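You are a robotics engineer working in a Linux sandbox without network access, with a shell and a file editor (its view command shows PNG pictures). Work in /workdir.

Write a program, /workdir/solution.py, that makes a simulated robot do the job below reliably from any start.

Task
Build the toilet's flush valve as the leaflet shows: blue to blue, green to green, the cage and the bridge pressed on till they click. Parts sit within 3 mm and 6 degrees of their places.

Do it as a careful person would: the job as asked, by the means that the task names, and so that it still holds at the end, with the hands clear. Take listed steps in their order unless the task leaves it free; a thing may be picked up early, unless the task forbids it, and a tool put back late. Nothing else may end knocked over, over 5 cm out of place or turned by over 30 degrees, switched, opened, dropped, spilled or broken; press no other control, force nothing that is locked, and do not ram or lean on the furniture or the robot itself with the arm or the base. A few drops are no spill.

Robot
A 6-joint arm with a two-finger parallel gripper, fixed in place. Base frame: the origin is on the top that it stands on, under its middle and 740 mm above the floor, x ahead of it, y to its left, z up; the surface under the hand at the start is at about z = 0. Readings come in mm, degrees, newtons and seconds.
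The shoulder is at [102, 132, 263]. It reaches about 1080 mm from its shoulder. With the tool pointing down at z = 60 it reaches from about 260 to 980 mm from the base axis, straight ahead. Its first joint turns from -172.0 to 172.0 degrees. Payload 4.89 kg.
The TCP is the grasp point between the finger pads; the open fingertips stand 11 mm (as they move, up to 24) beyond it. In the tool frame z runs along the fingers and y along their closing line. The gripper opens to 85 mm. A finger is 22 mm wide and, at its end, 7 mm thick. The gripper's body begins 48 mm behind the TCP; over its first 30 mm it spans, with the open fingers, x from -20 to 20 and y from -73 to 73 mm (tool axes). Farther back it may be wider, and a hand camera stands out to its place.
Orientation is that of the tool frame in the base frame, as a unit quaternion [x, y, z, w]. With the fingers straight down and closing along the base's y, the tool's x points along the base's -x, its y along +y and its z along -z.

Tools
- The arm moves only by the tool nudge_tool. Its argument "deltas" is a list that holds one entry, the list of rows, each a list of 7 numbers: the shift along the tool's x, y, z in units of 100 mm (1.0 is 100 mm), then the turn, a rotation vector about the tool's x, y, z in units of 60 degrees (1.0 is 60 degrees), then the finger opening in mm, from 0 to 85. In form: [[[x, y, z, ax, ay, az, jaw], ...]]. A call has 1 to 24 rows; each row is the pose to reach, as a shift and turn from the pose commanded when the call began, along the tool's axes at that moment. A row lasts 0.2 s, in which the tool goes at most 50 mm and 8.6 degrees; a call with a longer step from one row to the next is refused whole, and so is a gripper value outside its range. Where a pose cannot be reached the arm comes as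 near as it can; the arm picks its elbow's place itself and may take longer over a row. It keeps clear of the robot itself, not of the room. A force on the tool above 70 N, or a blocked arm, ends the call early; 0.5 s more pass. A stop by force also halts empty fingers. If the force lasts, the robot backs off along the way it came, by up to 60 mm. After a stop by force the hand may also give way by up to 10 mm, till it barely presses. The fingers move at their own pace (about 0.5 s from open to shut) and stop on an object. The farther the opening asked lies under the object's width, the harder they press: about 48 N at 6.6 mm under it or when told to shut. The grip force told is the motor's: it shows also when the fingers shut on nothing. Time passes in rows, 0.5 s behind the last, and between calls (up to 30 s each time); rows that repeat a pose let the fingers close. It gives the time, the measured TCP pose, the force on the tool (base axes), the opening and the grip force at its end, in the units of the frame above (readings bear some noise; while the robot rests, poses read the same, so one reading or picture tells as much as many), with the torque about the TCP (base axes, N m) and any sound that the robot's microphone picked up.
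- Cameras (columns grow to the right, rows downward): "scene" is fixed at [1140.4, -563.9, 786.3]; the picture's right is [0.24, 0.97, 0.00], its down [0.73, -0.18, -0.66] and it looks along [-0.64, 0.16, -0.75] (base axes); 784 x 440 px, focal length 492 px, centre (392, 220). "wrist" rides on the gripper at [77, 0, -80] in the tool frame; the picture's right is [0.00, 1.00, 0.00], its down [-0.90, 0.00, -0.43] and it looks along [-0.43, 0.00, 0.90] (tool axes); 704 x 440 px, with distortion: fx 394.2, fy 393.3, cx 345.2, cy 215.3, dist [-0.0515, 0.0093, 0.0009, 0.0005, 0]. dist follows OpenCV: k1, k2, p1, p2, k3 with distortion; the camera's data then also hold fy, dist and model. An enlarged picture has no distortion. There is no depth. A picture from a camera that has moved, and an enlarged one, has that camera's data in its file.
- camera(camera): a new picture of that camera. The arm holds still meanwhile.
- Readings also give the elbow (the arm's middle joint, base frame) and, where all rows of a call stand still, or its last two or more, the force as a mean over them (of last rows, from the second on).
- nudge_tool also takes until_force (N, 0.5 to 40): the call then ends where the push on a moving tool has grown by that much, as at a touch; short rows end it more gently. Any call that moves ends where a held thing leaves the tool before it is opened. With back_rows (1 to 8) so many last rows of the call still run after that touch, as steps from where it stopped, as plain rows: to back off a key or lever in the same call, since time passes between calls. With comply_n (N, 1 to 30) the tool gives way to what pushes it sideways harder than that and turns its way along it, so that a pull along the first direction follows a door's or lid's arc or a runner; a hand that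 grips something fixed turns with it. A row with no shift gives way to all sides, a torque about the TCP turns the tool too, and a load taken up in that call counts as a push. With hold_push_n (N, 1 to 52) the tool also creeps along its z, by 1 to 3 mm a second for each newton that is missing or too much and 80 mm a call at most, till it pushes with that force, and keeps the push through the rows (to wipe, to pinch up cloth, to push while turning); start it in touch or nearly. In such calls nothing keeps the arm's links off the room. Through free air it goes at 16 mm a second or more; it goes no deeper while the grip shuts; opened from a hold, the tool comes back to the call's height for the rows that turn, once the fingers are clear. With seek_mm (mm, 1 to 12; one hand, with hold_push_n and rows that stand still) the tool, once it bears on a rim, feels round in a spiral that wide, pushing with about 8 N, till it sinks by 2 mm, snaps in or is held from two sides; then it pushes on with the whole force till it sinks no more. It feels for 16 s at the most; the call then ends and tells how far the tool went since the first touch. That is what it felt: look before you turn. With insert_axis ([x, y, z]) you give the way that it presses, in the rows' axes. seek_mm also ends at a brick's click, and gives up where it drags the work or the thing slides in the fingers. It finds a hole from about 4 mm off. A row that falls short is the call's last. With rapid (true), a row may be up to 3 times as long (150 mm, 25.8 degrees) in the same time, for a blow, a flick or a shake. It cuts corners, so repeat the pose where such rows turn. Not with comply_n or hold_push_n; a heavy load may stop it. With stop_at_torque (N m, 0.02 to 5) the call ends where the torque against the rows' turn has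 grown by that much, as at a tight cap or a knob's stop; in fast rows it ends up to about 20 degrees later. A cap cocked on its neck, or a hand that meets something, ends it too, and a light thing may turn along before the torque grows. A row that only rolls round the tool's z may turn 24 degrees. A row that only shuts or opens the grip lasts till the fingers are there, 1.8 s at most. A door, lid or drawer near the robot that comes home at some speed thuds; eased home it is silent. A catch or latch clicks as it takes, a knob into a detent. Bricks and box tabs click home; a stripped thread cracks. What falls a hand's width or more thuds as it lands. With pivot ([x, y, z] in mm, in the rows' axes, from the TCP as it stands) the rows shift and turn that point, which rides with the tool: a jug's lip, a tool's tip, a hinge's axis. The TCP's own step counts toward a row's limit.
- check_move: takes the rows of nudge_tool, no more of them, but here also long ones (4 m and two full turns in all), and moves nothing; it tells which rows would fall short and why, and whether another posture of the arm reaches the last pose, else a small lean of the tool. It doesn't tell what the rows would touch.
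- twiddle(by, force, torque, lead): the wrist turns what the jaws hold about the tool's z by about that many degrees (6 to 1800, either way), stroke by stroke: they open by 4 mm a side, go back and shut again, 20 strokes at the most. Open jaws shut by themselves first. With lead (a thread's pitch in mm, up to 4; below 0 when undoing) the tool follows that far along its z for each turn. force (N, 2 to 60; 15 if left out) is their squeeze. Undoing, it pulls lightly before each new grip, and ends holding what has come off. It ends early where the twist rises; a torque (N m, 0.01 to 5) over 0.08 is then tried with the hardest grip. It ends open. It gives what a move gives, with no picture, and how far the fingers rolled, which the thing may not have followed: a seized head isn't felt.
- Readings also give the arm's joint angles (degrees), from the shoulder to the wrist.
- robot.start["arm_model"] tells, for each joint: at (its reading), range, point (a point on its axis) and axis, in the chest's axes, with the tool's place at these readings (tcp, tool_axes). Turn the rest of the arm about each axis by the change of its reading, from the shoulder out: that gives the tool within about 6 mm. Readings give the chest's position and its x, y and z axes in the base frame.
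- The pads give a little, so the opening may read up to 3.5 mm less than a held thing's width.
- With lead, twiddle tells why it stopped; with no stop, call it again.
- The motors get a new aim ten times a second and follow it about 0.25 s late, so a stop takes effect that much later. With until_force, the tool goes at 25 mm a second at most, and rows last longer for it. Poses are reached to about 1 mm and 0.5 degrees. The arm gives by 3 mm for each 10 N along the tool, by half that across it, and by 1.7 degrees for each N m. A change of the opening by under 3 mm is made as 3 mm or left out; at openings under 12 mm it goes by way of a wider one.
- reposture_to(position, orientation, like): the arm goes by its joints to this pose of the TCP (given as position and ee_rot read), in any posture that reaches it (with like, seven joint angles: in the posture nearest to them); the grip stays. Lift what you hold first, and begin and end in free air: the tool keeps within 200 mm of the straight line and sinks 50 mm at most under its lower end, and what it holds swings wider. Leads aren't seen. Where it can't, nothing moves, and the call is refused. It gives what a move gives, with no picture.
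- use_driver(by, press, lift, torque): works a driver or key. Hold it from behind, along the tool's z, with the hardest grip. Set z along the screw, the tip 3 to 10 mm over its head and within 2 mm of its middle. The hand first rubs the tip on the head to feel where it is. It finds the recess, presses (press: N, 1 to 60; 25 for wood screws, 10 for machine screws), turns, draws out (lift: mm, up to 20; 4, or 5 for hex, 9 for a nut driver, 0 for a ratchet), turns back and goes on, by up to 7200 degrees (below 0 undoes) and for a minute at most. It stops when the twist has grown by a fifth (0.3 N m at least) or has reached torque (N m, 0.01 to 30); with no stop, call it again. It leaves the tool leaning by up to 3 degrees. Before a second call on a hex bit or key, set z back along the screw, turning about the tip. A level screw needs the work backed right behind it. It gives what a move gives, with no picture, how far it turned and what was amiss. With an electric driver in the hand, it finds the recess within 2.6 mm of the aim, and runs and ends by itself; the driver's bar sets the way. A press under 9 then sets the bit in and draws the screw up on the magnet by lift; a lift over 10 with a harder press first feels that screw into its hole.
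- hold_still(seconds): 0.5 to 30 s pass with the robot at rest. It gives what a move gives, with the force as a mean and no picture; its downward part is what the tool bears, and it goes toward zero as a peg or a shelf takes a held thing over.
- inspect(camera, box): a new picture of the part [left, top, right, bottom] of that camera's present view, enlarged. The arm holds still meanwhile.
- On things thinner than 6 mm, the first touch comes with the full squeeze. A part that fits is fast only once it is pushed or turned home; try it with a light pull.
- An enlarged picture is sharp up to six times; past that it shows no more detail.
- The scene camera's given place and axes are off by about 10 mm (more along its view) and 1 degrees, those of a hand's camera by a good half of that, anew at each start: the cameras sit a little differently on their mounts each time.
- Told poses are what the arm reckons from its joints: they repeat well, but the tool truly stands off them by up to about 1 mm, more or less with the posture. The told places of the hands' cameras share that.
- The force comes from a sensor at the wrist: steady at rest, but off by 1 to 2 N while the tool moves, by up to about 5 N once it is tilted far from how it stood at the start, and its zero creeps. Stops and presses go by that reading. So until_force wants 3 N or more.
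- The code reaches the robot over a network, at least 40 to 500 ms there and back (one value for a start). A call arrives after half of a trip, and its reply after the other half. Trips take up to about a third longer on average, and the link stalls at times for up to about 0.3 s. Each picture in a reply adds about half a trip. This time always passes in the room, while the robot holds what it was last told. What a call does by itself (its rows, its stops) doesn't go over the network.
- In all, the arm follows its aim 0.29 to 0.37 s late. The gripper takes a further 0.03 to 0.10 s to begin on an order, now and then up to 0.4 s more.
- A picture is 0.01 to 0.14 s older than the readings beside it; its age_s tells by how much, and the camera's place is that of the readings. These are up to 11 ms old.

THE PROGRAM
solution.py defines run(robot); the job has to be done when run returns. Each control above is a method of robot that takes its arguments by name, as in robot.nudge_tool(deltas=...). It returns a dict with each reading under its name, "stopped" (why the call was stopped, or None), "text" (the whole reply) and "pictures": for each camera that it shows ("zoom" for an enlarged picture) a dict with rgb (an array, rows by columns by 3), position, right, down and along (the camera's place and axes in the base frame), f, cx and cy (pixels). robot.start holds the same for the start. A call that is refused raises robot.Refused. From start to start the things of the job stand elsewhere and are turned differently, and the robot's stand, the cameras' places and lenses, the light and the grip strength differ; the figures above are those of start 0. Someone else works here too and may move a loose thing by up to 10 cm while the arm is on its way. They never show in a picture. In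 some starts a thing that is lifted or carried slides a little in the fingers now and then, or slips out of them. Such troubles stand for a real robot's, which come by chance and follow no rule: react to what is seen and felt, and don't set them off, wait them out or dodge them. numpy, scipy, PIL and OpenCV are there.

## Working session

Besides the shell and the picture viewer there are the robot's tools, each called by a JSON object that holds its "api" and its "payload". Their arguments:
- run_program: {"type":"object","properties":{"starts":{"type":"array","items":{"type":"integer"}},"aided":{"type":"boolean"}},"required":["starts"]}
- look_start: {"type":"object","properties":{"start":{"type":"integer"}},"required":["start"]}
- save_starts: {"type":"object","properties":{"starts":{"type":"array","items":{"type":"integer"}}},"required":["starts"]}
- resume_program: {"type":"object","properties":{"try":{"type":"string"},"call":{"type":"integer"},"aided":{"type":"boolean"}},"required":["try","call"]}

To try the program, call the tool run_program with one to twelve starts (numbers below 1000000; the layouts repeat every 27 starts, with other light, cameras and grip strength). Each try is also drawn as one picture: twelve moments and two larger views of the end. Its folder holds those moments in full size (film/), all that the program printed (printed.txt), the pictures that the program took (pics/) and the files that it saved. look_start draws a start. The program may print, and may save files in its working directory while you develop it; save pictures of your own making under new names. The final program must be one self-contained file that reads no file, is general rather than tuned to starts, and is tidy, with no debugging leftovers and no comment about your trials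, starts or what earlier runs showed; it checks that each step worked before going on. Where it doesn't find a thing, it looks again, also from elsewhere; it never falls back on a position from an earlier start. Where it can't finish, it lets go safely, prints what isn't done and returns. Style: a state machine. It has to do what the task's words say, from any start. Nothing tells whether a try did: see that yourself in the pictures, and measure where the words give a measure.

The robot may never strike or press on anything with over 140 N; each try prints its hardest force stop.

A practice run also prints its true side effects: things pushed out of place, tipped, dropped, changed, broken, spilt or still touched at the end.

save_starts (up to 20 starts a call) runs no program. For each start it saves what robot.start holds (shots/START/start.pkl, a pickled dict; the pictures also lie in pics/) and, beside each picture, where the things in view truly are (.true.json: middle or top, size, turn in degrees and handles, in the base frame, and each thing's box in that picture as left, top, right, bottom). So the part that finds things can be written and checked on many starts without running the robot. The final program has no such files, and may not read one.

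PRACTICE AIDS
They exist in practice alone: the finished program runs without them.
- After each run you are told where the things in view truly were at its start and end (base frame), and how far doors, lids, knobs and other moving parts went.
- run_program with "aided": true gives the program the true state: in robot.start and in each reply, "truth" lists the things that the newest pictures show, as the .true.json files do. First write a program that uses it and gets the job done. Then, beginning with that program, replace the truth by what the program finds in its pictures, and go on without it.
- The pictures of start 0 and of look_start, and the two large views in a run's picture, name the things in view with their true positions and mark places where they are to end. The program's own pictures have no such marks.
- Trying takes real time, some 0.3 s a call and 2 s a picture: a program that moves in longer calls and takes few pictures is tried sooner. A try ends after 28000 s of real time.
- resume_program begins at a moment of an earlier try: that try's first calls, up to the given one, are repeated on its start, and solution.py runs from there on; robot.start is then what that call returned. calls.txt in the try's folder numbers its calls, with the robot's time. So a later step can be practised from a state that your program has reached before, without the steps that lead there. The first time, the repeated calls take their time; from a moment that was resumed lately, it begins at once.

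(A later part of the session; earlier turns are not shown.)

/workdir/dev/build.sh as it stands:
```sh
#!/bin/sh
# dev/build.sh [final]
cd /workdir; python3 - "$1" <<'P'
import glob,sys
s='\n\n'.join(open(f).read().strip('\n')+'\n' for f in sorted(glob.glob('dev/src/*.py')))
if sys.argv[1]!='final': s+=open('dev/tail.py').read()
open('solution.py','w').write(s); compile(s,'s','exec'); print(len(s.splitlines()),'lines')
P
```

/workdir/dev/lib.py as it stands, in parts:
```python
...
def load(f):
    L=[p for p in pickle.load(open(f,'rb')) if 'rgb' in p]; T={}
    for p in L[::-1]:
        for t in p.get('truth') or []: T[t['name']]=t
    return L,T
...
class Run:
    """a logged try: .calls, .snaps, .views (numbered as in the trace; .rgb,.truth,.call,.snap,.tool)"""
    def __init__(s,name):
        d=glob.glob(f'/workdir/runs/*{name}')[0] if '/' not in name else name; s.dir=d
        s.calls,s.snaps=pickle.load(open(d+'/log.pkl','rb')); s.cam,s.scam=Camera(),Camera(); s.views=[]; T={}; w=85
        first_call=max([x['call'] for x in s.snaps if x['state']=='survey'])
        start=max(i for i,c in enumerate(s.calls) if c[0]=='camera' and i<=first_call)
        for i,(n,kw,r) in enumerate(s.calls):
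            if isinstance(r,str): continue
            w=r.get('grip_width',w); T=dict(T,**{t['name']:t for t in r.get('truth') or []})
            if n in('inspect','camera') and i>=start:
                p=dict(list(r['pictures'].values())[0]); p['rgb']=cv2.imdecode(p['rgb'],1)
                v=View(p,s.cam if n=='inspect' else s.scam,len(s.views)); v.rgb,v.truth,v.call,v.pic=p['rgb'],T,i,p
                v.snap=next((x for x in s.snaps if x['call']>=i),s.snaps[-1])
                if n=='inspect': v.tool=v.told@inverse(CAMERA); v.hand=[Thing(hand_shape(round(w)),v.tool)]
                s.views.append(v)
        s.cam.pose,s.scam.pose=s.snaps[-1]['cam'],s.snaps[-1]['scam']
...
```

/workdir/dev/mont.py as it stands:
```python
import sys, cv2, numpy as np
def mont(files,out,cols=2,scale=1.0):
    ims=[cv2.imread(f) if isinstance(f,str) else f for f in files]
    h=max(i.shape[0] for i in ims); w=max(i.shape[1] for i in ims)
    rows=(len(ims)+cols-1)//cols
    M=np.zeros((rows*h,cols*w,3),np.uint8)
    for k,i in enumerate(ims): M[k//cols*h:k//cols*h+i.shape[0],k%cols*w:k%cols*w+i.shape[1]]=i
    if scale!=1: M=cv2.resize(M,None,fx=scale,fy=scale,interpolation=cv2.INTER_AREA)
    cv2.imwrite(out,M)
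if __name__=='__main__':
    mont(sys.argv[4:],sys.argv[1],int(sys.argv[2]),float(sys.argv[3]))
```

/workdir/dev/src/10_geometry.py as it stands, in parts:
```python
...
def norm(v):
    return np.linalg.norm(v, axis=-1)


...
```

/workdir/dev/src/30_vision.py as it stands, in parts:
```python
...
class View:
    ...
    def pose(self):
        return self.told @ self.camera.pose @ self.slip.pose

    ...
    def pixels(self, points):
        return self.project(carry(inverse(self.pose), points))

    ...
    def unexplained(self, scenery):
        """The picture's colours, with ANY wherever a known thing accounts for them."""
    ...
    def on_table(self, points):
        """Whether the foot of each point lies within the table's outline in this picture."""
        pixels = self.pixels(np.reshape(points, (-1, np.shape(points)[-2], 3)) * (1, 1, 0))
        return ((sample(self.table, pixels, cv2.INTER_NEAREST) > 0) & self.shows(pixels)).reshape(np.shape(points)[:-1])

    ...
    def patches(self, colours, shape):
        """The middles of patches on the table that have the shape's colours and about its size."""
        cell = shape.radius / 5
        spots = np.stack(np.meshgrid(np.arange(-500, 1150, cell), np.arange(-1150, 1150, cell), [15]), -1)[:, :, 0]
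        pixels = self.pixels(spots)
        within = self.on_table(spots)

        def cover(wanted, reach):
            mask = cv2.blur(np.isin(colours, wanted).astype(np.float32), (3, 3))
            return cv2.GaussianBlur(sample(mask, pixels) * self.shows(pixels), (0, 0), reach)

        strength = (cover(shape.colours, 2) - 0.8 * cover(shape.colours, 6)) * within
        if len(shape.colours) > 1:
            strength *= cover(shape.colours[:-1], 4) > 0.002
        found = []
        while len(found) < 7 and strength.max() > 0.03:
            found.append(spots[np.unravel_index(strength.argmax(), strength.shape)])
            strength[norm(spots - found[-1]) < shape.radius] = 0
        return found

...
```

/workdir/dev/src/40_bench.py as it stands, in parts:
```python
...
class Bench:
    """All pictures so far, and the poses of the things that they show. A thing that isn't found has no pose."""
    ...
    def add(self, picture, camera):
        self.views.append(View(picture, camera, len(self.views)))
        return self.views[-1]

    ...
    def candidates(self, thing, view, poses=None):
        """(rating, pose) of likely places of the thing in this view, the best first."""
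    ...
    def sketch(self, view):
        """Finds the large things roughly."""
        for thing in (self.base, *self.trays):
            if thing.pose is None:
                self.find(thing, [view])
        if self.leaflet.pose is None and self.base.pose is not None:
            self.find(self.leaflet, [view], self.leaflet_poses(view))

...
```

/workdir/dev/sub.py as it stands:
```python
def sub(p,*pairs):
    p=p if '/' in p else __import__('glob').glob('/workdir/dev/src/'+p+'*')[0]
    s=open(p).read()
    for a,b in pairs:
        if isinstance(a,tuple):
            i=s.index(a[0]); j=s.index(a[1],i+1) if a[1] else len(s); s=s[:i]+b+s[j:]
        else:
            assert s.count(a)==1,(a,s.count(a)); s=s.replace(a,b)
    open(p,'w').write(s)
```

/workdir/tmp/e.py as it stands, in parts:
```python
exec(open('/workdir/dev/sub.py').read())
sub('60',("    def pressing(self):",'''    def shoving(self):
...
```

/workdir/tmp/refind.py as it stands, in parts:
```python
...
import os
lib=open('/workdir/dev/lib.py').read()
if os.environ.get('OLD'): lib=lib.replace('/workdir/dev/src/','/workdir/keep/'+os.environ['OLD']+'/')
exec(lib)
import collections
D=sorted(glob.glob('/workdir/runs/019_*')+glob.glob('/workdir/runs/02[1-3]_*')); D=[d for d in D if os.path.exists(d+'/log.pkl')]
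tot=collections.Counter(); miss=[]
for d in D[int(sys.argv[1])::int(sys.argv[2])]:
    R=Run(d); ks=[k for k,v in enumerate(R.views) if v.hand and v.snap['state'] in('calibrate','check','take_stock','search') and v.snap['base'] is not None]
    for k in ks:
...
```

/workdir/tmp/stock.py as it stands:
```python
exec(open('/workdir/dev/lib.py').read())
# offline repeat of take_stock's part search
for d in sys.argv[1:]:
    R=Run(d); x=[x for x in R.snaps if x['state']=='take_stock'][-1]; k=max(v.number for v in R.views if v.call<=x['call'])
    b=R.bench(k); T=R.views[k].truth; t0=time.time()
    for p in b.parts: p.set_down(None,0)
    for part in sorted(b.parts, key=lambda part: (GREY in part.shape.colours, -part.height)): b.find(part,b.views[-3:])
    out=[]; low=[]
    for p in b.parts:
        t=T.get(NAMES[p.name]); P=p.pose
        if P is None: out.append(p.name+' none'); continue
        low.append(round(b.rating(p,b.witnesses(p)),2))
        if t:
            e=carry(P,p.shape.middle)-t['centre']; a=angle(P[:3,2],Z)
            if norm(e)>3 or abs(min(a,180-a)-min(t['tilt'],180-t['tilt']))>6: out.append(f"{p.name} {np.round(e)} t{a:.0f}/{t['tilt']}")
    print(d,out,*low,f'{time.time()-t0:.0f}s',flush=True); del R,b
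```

View /workdir/tmp/o.png

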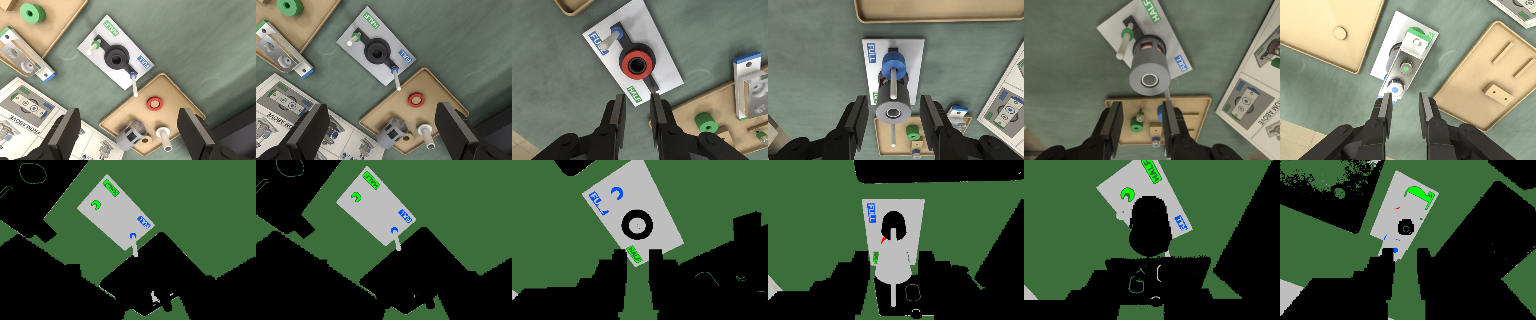

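```bash
cd /workdir; python3 - <<'P'
exec(open('/workdir/dev/sub.py').read())
sub('30',('''        pixels = self.pixels(spots)
        within = self.on_table(spots)
''','''        pixels, within = self.pixels(spots), self.on_table(spots)
        grain = max(3, int(cell * self.f / self.pose[2, 3]) | 1)
'''),('astype(np.float32), (3, 3))\n            return cv2.GaussianBlur(sample','astype(np.float32), (grain, grain))\n            return cv2.GaussianBlur(sample'))
P
cat > tmp/sk.py <<'P'
import os
lib=open('/workdir/dev/lib.py').read()
if os.environ.get('OLD'): lib=lib.replace('/workdir/dev/src/','/workdir/keep/'+os.environ['OLD']+'/')
exec(lib)
bad=[];n=0
for d in sorted(glob.glob('/workdir/runs/019_*')+glob.glob('/workdir/runs/02[1-3]_*')):
    if not os.path.exists(d+'/log.pkl'): continue
    calls,snaps=pickle.load(open(d+'/log.pkl','rb')); x=next(x for x in snaps if x['state']=='take_stock')
    r=next(c[2] for c in calls if c[0]=='camera'); p=dict(r['pictures']['scene']); p['rgb']=cv2.imdecode(p['rgb'],1); del calls
    b=Bench(); b.sketch(b.add(p,b.scene_camera)); n+=1
    for t,P in [(b.base,[x['base']]),(b.leaflet,[x['leaflet']])]+[(t,x['trays']) for t in b.trays]:
        if t.pose is None: bad.append(f"{d[14:]}:{t.name}:none")
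        elif min(norm((t.pose-q)[:3,3]) for q in P if q is not None)>45: bad.append(f"{d[14:]}:{t.name}:WRONG")
print(n,*bad)
P
(OMP_NUM_THREADS=1 python3 tmp/refind.py 0 2 > tmp/rf_new.txt 2>&1 & (OLD=src023 OMP_NUM_THREADS=1 python3 tmp/sk.py; OMP_NUM_THREADS=1 python3 tmp/sk.py) > tmp/sk.txt 2>&1; wait); cat tmp/rf_new.txt tmp/sk.txt
```

```text
{'calibrate': 42, 'calibrate miss': 0, 'part': 116, 'part miss': 2, 'check': 100, 'check miss': 1}
019/28:4:bridge 021/27:15:base 021/55:4:bridge
27 021_start29:tray:none 021_start29:tray:none
27 021_start29:tray:none 021_start29:tray:none
```

```bash
cd /workdir; (OMP_NUM_THREADS=1 python3 tmp/refind.py 1 2 > tmp/rf_new.txt 2>&1 & OMP_NUM_THREADS=1 python3 tmp/stock.py $(ls runs | grep -E '^(021|023)_' ) 019_start{12,14,15,17,18,19} > tmp/st.txt 2>&1; wait); cat tmp/rf_new.txt; cut -c1-90 tmp/st.txt; sh dev/build.sh
```

```text
{'calibrate': 39, 'calibrate miss': 0, 'part': 101, 'part miss': 0, 'check': 101, 'check miss': 1}
023/202:12:base
021_start27 [] 0.79 0.71 0.66 0.71 0.74 0.62 0.58 0.65 16s
021_start29 ['overflow tube [ 84. 229.  -8.] t53/0', 'bridge [ 3.  0. -2.] t1/0'] 0.76 0.4
021_start30 ['blue button [-0.  0.  4.] t0/0', 'green button none'] 0.75 0.62 0.63 0.65 0.
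021_start33 [] 0.79 0.66 0.66 0.72 0.72 0.69 0.59 0.6 14s
021_start35 [] 0.78 0.67 0.64 0.71 0.71 0.69 0.63 0.52 18s
021_start38 [] 0.79 0.7 0.66 0.76 0.73 0.66 0.67 0.64 15s
021_start55 [] 0.8 0.71 0.66 0.7 0.76 0.69 0.64 0.65 18s
021_start58 [] 0.77 0.68 0.63 0.73 0.72 0.69 0.61 0.54 21s
021_start70 [] 0.76 0.59 0.65 0.66 0.69 0.61 0.62 0.59 22s
023_start202 ['bridge none', 'blue button [-1.  1.  1.] t169/180'] 0.78 0.67 0.62 0.67 0.6
023_start229 [] 0.78 0.71 0.64 0.73 0.71 0.71 0.65 0.65 16s
023_start256 ['bridge none', 'blue button [-0. -1.  0.] t174/180'] 0.8 0.71 0.67 0.72 0.76
023_start88 ['blue button [-3. -1. -5.] t3/0'] 0.78 0.59 0.67 0.68 0.76 0.62 0.63 0.66 16s
019_start12 [] 0.76 0.66 0.64 0.71 0.72 0.65 0.57 0.65 18s
019_start14 [] 0.76 0.63 0.61 0.71 0.74 0.68 0.69 0.69 17s
019_start15 [] 0.73 0.62 0.55 0.67 0.64 0.62 0.52 0.62 19s
019_start17 [] 0.73 0.56 0.57 0.67 0.67 0.6 0.58 0.55 23s
019_start18 [] 0.78 0.63 0.62 0.71 0.74 0.72 0.63 0.65 14s
019_start19 [] 0.79 0.67 0.66 0.76 0.75 0.7 0.65 0.65 18s
1990 lines
```

```bash
cd /workdir; cat tmp/stock.py; sed 's#^exec(open(./workdir/dev/lib.py.).read())#exec(open("/workdir/dev/lib.py").read().replace("/workdir/dev/src/","/workdir/keep/src023/"))#' tmp/stock.py > tmp/stock_old.py; OMP_NUM_THREADS=1 python3 tmp/stock_old.py 021_start29 021_start30 023_start202 023_start256 023_start88 | cut -c1-110
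```

```text
exec(open('/workdir/dev/lib.py').read())
# offline repeat of take_stock's part search
for d in sys.argv[1:]:
    R=Run(d); x=[x for x in R.snaps if x['state']=='take_stock'][-1]; k=max(v.number for v in R.views if v.call<=x['call'])
    b=R.bench(k); T=R.views[k].truth; t0=time.time()
    for p in b.parts: p.set_down(None,0)
    for part in sorted(b.parts, key=lambda part: (GREY in part.shape.colours, -part.height)): b.find(part,b.views[-3:])
    out=[]; low=[]
    for p in b.parts:
        t=T.get(NAMES[p.name]); P=p.pose
        if P is None: out.append(p.name+' none'); continue
        low.append(round(b.rating(p,b.witnesses(p)),2))
        if t:
            e=carry(P,p.shape.middle)-t['centre']; a=angle(P[:3,2],Z)
            if norm(e)>3 or abs(min(a,180-a)-min(t['tilt'],180-t['tilt']))>6: out.append(f"{p.name} {np.round(e)} t{a:.0f}/{t['tilt']}")
    print(d,out,*low,f'{time.time()-t0:.0f}s',flush=True); del R,b
021_start29 ['overflow tube [ 3.  5. -4.] t1/0', 'bridge [ 3.  1. -1.] t1/0'] 0.75 0.57 0.56 0.71 0.75 0.61 0.
021_start30 ['blue button [-0.  0.  4.] t0/0', 'green button none'] 0.75 0.63 0.63 0.65 0.69 0.56 0.5 14s
023_start202 ['bridge none', 'blue button [-1.  1.  1.] t169/180'] 0.78 0.67 0.62 0.67 0.68 0.65 0.59 12s
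023_start256 ['bridge none'] 0.81 0.72 0.66 0.7 0.73 0.69 0.52 16s
023_start88 ['blue button [-3. -1. -5.] t3/0'] 0.78 0.59 0.67 0.68 0.76 0.62 0.63 0.66 19s
```

```bash
cd /workdir; cat > tmp/tr29.py <<'P'
exec(open('/workdir/dev/lib.py').read())
pal=np.array([(60,110,60),(90,160,210),(0,0,255),(255,80,0),(0,255,0),(190,190,190),(0,0,0)],np.uint8)
R=Run('021_start29'); v=R.views[0]; b=Bench(); w=b.add(v.pic,b.scene_camera); b.sketch(w)
print('tint',b.scene_camera.tint,[t.pose is not None for t in b.trays],[t is not None for t in R.snaps[-1]['trays']])
t=b.trays[0]; print([(round(float(r),2),p[:2,3].round().tolist()) for r,p in b.candidates(t,w)[:4]], w.patches(w.unexplained(b.scenery),t.shape))
tone=np.log(cv2.GaussianBlur(v.rgb.astype(np.float32),(0,0),.8)+12); warm,green=tone@(.53,.32,-.85),tone@(-.85,1.38,-.53)
for name,P in (('tray',(326,-650,4)),('tray',(230,-160,4)),('table',(100,-600,0)),('table',(450,-300,0)),('plate',(230,-470,10))):
    x,y=w.pixels(np.array(P,float)).astype(int); print(name,v.rgb[y,x],round(float(warm[y,x]),2),round(float(green[y,x]),2))
cv2.imwrite('/workdir/tmp/o.png',cv2.resize(np.hstack([v.rgb[:,:,::-1],pal[w.colours]]),None,fx=.8,fy=.8,interpolation=cv2.INTER_AREA))
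P
python3 tmp/tr29.py
```

```text
tint 0.03948943138122588 [False, False] [False, False]
[(0.11, [579.0, -361.0]), (0.11, [579.0, -361.0]), (0.02, [63.0, -10.0]), (0.02, [63.0, -10.0])] [array([ 204.28, -234.43,   15.  ]), array([ 309.93, -762.64,   15.  ]), array([274.71, 188.14,  15.  ]), array([ 380.36, -269.64,   15.  ]), array([ 345.14, -586.57,   15.  ]), array([ 802.93, -657.  ,   15.  ]), array([ 486.  , -727.43,   15.  ])]
tray [196 178 139] 0.24 0.05
tray [198 184 150] 0.2 0.05
table [170 188 156] 0.09 0.17
table [ 95 116 105] -0.02 0.2
plate [84 91 96] -0.08 0.04
```

View /workdir/tmp/o.png

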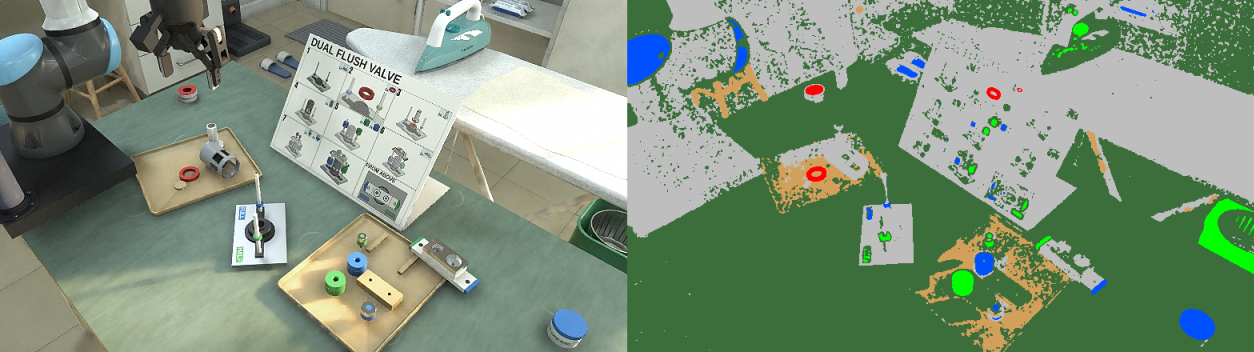

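```bash
cd /workdir && ls && md5sum solution.py keep/final_a.py && wc -l dev/src/*.py && cat dev/build.sh
```

```text
dev
keep
pics
runs
shots
solution.py
start0
tmp
87d5399b94ea675424f1c949bc70e95a  solution.py
25268cf4aa1f0582a5afcdd95d798f6a  keep/final_a.py
  205 dev/src/10_geometry.py
  111 dev/src/20_models.py
  325 dev/src/30_vision.py
  291 dev/src/40_bench.py
  128 dev/src/50_arm.py
  381 dev/src/60_plan.py
   79 dev/src/70_hand.py
  398 dev/src/80_job.py
 1918 total
#!/bin/sh
# dev/build.sh [final]
cd /workdir; python3 - "$1" <<'P'
import glob,sys
s='\n\n'.join(open(f).read().strip('\n')+'\n' for f in sorted(glob.glob('dev/src/*.py')))
if sys.argv[1]!='final': s+=open('dev/tail.py').read()
open('solution.py','w').write(s); compile(s,'s','exec'); print(len(s.splitlines()),'lines')
P
```

```bash
cd /workdir && cat dev/src/30_vision.py
```

```text
# ---------------------------------------------------------------- seeing

class Estimate:
    """A pose, and how far it may be off along and about its own axes."""

    def __init__(self, pose, doubt=(0,) * 6):
        self.pose, self.doubt = pose, doubt


class Thing(Estimate):
    """A shape at a pose, which it has had since the view with the given number."""

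    def __init__(self, shape, pose=None, doubt=(0,) * 6, since=0):
        super().__init__(pose, doubt)
        self.shape, self.since, self.resting, self.perch = shape, since, False, 0

    def set_down(self, pose, since):
        self.pose, self.since = pose, since

    def floor(self, point):
        """The height at which this thing bears what stands at the point."""
        return 0.0

    @property
    def middle(self):
        return carry(self.pose, self.shape.middle)


def sample(image, pixels, how=cv2.INTER_LINEAR):
    pixels = pixels.astype(np.float32)
    return cv2.remap(image, pixels[..., 0], pixels[..., 1], how, borderMode=cv2.BORDER_REPLICATE)


def pose_of(picture):
    axes = np.column_stack([picture[key] for key in ("right", "down", "along")])
    return frame(picture["position"], Rotation.from_matrix(axes).as_rotvec(degrees=True))


class Camera(Estimate):
    """How a camera truly sits against its told pose, and the tint of its pictures."""

    def __init__(self):
        super().__init__(np.eye(4), (8, 8, 8, 1, 1, 1))
        self.tint = 0.07

    def colours(self, rgb):
        """Sorts the pixels into the bench's colours; the table's top tells the tint of the light."""
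        tone = np.log(cv2.GaussianBlur(rgb.astype(np.float32), (0, 0), 0.8) + 12)
        warm, green = tone @ (0.53, 0.32, -0.85), tone @ (-0.85, 1.38, -0.53)
        top = (green > 0.08) & (green < 0.2) & (np.abs(warm) < 0.3)
        if top.mean() > 0.1:
            self.tint = np.median(warm[top])
        warm -= self.tint
        tests = [green < -0.25, green > 0.3, warm < -0.27, green > 0.065, warm > 0.17]
        return np.select(tests, [RED, GREEN, BLUE, TABLE, TAN], GREY).astype(np.uint8)


class View:
    """One picture, with the place from which it was taken."""

    def __init__(self, picture, camera, number):
        self.camera, self.number, self.hand = camera, number, []
        self.told, self.slip = pose_of(picture), Estimate(np.eye(4))
        self.f, self.centre = picture["f"], np.array([picture["cx"], picture["cy"]]) - 0.5
        self.size = np.array(picture["rgb"].shape[1::-1])
        self.tone = cv2.GaussianBlur(np.log(picture["rgb"].astype(np.float32) + 25), (0, 0), 0.8)
        self.colours = camera.colours(picture["rgb"])

    @property
    def pose(self):
        return self.told @ self.camera.pose @ self.slip.pose

    def project(self, points):
        """Pixels of points given in the camera's frame."""
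        return points[..., :2] / np.maximum(points[..., 2:], 1) * self.f + self.centre

    def pixels(self, points):
        return self.project(carry(inverse(self.pose), points))

    def shows(self, pixels, border=3):
        return ((pixels >= border) & (pixels < self.size - border)).all(-1)

    def is_near(self, thing):
        return norm(thing.middle - self.pose[:3, 3]) < 480

    def rays(self, pixels):
        flat = (pixels - self.centre) / self.f
        return unit(np.concatenate([flat, np.ones_like(flat[..., :1])], -1)) @ self.pose[:3, :3].T

    def on_level(self, pixels, z):
        """Where the rays through these pixels meet a level plane."""
        eye, rays = self.pose[:3, 3], self.rays(pixels)
        return eye + rays * (z - eye[2]) / np.minimum(rays[..., 2:], -0.05)

    def cast(self, things, rays):
        """Depth and colour of the nearest of the things along each ray."""
        depths, colours = np.full(len(rays), np.inf), np.full(len(rays), -1)
        eye = self.pose[:3, 3]
        for thing in things:
            depth, colour = thing.shape.cast(carry(inverse(thing.pose), eye), rays @ thing.pose[:3, :3])
            nearer = depth < depths
            depths[nearer], colours[nearer] = depth[nearer], colour[nearer]
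        return depths, colours

    def present(self, scenery):
        return self.hand + [thing for thing in scenery if thing.since <= self.number]

    def outline(self, thing, scenery):
        """The thing's edge points that this view can show, and the share of the unhidden ones that they make up."""
        eye = self.pose[:3, 3]
        own_eye = carry(inverse(thing.pose), eye)
        points, tangents = thing.shape.outline(own_eye)
        span, sideways = norm(points - own_eye), np.cross(unit(points - own_eye), tangents)
        depths = [thing.shape.cast(own_eye, unit(points + s * unit(sideways) - own_eye))[0] for s in (-0.15, 0.15)]
        open_ = (np.maximum(*depths) > span - 0.6) & (np.minimum(*depths) > span - 4) & (norm(sideways) > 0.2)
        placed = carry(thing.pose, points)
        seen = np.flatnonzero(open_ & self.shows(self.pixels(placed)))
        others = [other for other in self.present(scenery) if other is not thing]
        seen = seen[self.cast(others, unit(placed[seen] - eye))[0] > span[seen] - 2.5]
        return points[seen], tangents[seen], len(seen) / max(1, open_.sum())

    def edges(self, pixels, normals, blur):
        """How far along each normal the picture has an edge, and how sure that is."""
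        t = spread(-3 * blur, 3 * blur, max(0.5, blur / 6))
        step = t[1] - t[0]
        line, across = pixels[:, None] + t[:, None] * normals[:, None], max(1.0, step) * normals[:, None]
        slope = norm(sample(self.tone, line + across) - sample(self.tone, line - across))
        before, at, after = slope[:, :-2], slope[:, 1:-1], slope[:, 2:]
        offset = t[1:-1] + step * np.clip(0.5 * (before - after) / np.minimum(before - 2 * at + after, -1e-6), -1, 1)
        weight = (at >= before) * (at > after) * np.clip(at - 0.04, 0, 0.4) * np.exp(-0.5 * (offset / blur) ** 2)
        total = weight.sum(1)
        return (weight * offset).sum(1) / (total + 1e-9), total / (total + 0.05)

    def misfit(self, thing, points, tangents, tolerance):
        """Weighted offsets of the outline from the picture's edges, and how they change with both poses."""
        relative = inverse(self.pose) @ thing.pose
        seen = carry(relative, points)
        pixels, scale = self.project(seen), seen[:, 2] / self.f
        normals = unit((self.project(carry(relative, points + 0.1 * tangents)) - pixels)[:, ::-1] * (-1, 1))
        blur = max(0.9, tolerance / np.median(scale))
        offset, sure = self.edges(pixels, normals, blur)
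        slope = np.c_[normals, -(normals * seen[:, :2]).sum(1) / seen[:, 2]]
        own = slope @ relative[:3, :3]
        weight = np.sqrt(sure) / np.maximum(blur * scale, 0.5)
        by_thing = np.c_[own, np.radians(np.cross(points, own))] * weight[:, None]
        by_camera = -np.c_[slope, np.radians(np.cross(seen, slope))] * weight[:, None]
        swell = (own * (points - thing.shape.middle)).sum(1) / thing.shape.radius * weight
        swell /= np.sqrt(swell @ swell + 1 / (0.45 * blur * np.median(scale)) ** 2)
        return offset * scale * weight, by_thing, by_camera, swell, sure.mean()

    def unexplained(self, scenery):
        """The picture's colours, with ANY wherever a known thing accounts for them."""
        pixels = np.stack(np.meshgrid(*(np.arange(2.0, n + 2, 4) for n in self.size)), -1)
        known = self.cast(self.present(scenery), self.rays(pixels.reshape(-1, 2)))[1].reshape(pixels.shape[:2])
        colours = self.colours.copy()
        for colour in (TAN, RED, BLUE, GREEN, GREY, ANY):
            mask = cv2.dilate((known == colour).astype(np.uint8), np.ones((3, 3), np.uint8))
            mask = cv2.resize(mask, tuple(self.size), interpolation=cv2.INTER_NEAREST) > 0
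            colours[mask & ((colours == colour) | (colour == ANY))] = ANY
        return colours

    def match(self, colours, shape, poses, slack):
        """Slides the shape, in each of these poses at one spot, over the colours: (score, pose) where it fits best."""
        middle = carry(inverse(self.pose) @ poses[0], shape.middle)
        centre, cell = self.project(middle), shape.radius / 16 * self.f * norm(middle) / middle[2] ** 2

        def grid(cells, parts):
            steps = (np.arange((2 * cells + 1) * parts) + 0.5) / parts - cells - 0.5
            return centre + cell * np.stack(np.meshgrid(steps, steps), -1)

        fine = grid(19 + slack, 3)
        seen = np.where(self.shows(fine, 0), sample(colours, fine, cv2.INTER_NEAREST), ANY)
        layers = np.dstack([LIKENESS[colour, seen] for colour in shape.colours] + [seen != ANY]).astype(np.float32)
        layers = cv2.resize(layers, None, fx=1 / 3, fy=1 / 3, interpolation=cv2.INTER_AREA)
        rays, found = self.rays(grid(19, 1).reshape(-1, 2)), []
        remoteness = 0.01 * norm(grid(slack, 1) - centre) / cell
        for pose in poses:
            stencil = self.cast([Thing(shape, pose)], rays)[1].reshape(39, 39)
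            inside = np.dstack([stencil == colour for colour in shape.colours]).astype(np.float32)
            rim = (cv2.dilate((stencil >= 0).astype(np.uint8), np.ones((5, 5), np.uint8)) > 0) & (stencil < 0)
            inside *= np.where(np.array(shape.colours) == GREY, 1, 3)
            inside /= inside.sum() + 1e-6
            around = rim / (rim.sum() + 1e-6) - (stencil == ANY) / ((stencil >= 0).sum() + 1e-6) / 2
            kernel = np.dstack([2 * inside - around[..., None], -inside.sum(2)]).astype(np.float32)
            _, score, _, at = cv2.minMaxLoc(cv2.matchTemplate(layers, kernel, cv2.TM_CCORR) - remoteness)
            at = centre + cell * (np.array(at) - slack)
            here = carry(pose, shape.middle)
            found.append((score, frame(self.on_level(at, here[2]) - here) @ pose))
        return found

    def on_table(self, points):
        """Whether the foot of each point lies within the table's outline in this picture."""
        pixels = self.pixels(np.reshape(points, (-1, np.shape(points)[-2], 3)) * (1, 1, 0))
        return ((sample(self.table, pixels, cv2.INTER_NEAREST) > 0) & self.shows(pixels)).reshape(np.shape(points)[:-1])

    @cached_property
    def table(self):
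        mask = cv2.morphologyEx((self.colours == TABLE).astype(np.uint8), cv2.MORPH_OPEN, np.ones((7, 7), np.uint8))
        _, labels, stats, _ = cv2.connectedComponentsWithStats(mask)
        if len(stats) < 2 or self.hand:
            return np.ones_like(mask)
        main = np.isin(labels, 1 + np.flatnonzero(stats[1:, 4] > 0.25 * stats[1:, 4].max())).astype(np.uint8)
        return cv2.fillConvexPoly(np.zeros_like(mask), cv2.convexHull(cv2.findNonZero(main)), 1)

    def patches(self, colours, shape):
        """The middles of patches on the table that have the shape's colours and about its size."""
        cell = shape.radius / 5
        spots = np.stack(np.meshgrid(np.arange(-500, 1150, cell), np.arange(-1150, 1150, cell), [15]), -1)[:, :, 0]
        pixels, within = self.pixels(spots), self.on_table(spots)
        grain = max(3, int(cell * self.f / self.pose[2, 3]) | 1)

        def cover(wanted, reach):
            mask = cv2.blur(np.isin(colours, wanted).astype(np.float32), (grain, grain))
            return cv2.GaussianBlur(sample(mask, pixels) * self.shows(pixels), (0, 0), reach)

        strength = (cover(shape.colours, 2) - 0.8 * cover(shape.colours, 6)) * within
        if len(shape.colours) > 1:
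            strength *= cover(shape.colours[:-1], 4) > 0.002
        found = []
        while len(found) < 7 and strength.max() > 0.03:
            found.append(spots[np.unravel_index(strength.argmax(), strength.shape)])
            strength[norm(spots - found[-1]) < shape.radius] = 0
        return found

    def guesses(self, thing, scenery):
        """Resting poses in which the thing would account for unexplained colours: the likeliest, and one a patch."""
        shape, colours, found, leaders = thing.shape, self.unexplained(scenery), [], []
        for spot in self.patches(colours, shape):
            here = []
            for rest in thing.rests:
                middle = carry(rest, shape.middle)
                place = self.on_level(self.pixels(spot), middle[2] + thing.resting * floor_at(spot, scenery))
                yaws = [0] if abs(rest[2, 2]) > 0.99 and not shape.boxes else range(0, 360, 15)
                poses = [frame(place, yaw * Z) @ frame(-middle) @ rest for yaw in yaws]
                here += sorted(self.match(colours, shape, poses, 14), key=first, reverse=True)[:2]
            found, leaders = found + here, leaders + [max(here, key=first)]
        turned = []
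        for _, pose in sorted(found, key=first, reverse=True)[:24]:
            middle = carry(pose, shape.middle)
            poses = [turned_about(middle, turn * Z) @ pose for turn in (0, -5, 5, -10, 10)]
            turned.append(max(self.match(colours, shape, poses, 4), key=first))
        distinct, least = [], max([0.3] + [score for score, _ in turned]) - 0.5
        for options, floor, most in ((turned, least, 10), (leaders, -0.1, 15)):
            for score, pose in sorted(options, key=first, reverse=True):
                new = not any(alike(shape, pose, other, shape.radius / 10, 8) for other in distinct)
                distinct += [pose] * (new and score > floor and len(distinct) < most)
        return distinct

    def agreement(self, thing, scenery):
        """How much of the thing's outline is in sight, and how well edges and colours bear it out."""
        points, tangents, share = self.outline(thing, scenery)
        if len(points) <= 8:
            return 0.0, 0.0
        pixels = self.pixels(carry(thing.pose, thing.shape.skin[::1 + len(thing.shape.skin) // 500]))
        pixels = np.vstack([pixels, pixels + 0.5 * (pixels - pixels.mean(0))])
        pixels = pixels[self.shows(pixels)]
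        rays, seen = self.rays(pixels), self.colours[tuple(np.round(pixels).astype(int).T[::-1])]
        depth, expected = self.cast([thing], rays)
        behind, known = self.cast([other for other in self.present(scenery) if other is not thing], rays)
        weight = (depth < behind + 2) * (expected >= 0) * np.where(expected < GREY, 3, expected == GREY)
        colour = (weight @ LIKENESS[expected, seen] + 1) / (weight.sum() + 1)
        vivid = [hue for hue in thing.shape.colours if hue in (RED, BLUE, GREEN)]
        stray = np.isin(seen, vivid) & (known != seen) & (known != ANY)
        spill = stray[expected < 0].sum() / ((expected < 0).sum() + 1)
        return share, self.misfit(thing, points, tangents, 0.3)[-1] * (0.5 + 0.5 * colour) * min(1, 1.15 - spill)


def first(pair):
    return pair[0]


def alike(shape, a, b, shift, turn):
    """Whether two poses of a shape differ by less than this; a roll about its axis doesn't count for a round one."""
    off = norm(turn_of(inverse(a) @ b)) if shape.boxes else angle(a[:3, 2], b[:3, 2])
    return off < turn and norm(carry(a, shape.middle) - carry(b, shape.middle)) < shift


def floor_at(point, scenery):
    return max([0.0] + [thing.floor(point) for thing in scenery])


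def rests_of(shape, tilts):
    """The shape's poses on the floor in each of these tilts."""
    return [frame(-carry(frame(turn=tilt), shape.skin)[:, 2].min() * Z, tilt) for tilt in tilts]


def adjust(things, views, scenery, tolerances, cameras=(), fixed=()):
    """Shifts the things, and the cameras if given, until their outlines lie on the edges in all views."""
    for view in views:
        view.slip.pose = np.eye(4)
        view.slip.doubt = np.repeat((0.3, 0.05), 3) * (1 if cameras or view is not views[-1] else 0.2)
    loose = [*things, *cameras, *(view.slip for view in views)]
    slots = {estimate: np.arange(6) + 6 * i for i, estimate in enumerate(loose)}
    firmness = 1 / (np.concatenate([np.multiply(each.doubt, each not in fixed) for each in loose]) + 1e-4) ** 2
    drift = np.zeros(len(firmness))
    for i, tolerance in enumerate(tolerances):
        if i % 4 == 0:
            outlines = [(view, thing, *view.outline(thing, scenery)[:2]) for view in views for thing in things
                        if thing.since <= view.number]
        normal, pull = np.diag(firmness), -firmness * drift
        for view, thing, points, tangents in outlines:
            if len(points) > 8:
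                offset, by_thing, by_camera, swell, _ = view.misfit(thing, points, tangents, tolerance)
                movers = [view.slip] + [view.camera] * (view.camera in cameras)
                columns = np.hstack([by_thing] + [by_camera] * len(movers))
                slot = np.concatenate([slots[estimate] for estimate in [thing] + movers])
                telling = columns - np.outer(swell, swell @ columns)
                normal[np.ix_(slot, slot)] += telling.T @ columns
                pull[slot] += telling.T @ offset
        for thing in things:
            if thing.resting:
                up = thing.pose[2, :3]
                foot = thing.shape.skin[np.argmin(thing.shape.skin @ up)]
                spot = carry(thing.pose, foot)
                above = spot[2] - floor_at(spot, scenery)
                if not 0 < above < thing.perch:
                    row = np.r_[up, np.radians(np.cross(foot, up))] / 2
                    normal[np.ix_(slots[thing], slots[thing])] += np.outer(row, row)
                    pull[slots[thing]] += row * (np.clip(above, 0, thing.perch) - above) / 2
        step = np.linalg.solve(normal, pull)
        drift += step
        for estimate, slot in slots.items():
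            estimate.pose = estimate.pose @ frame(*step[slot].reshape(2, 3))
```

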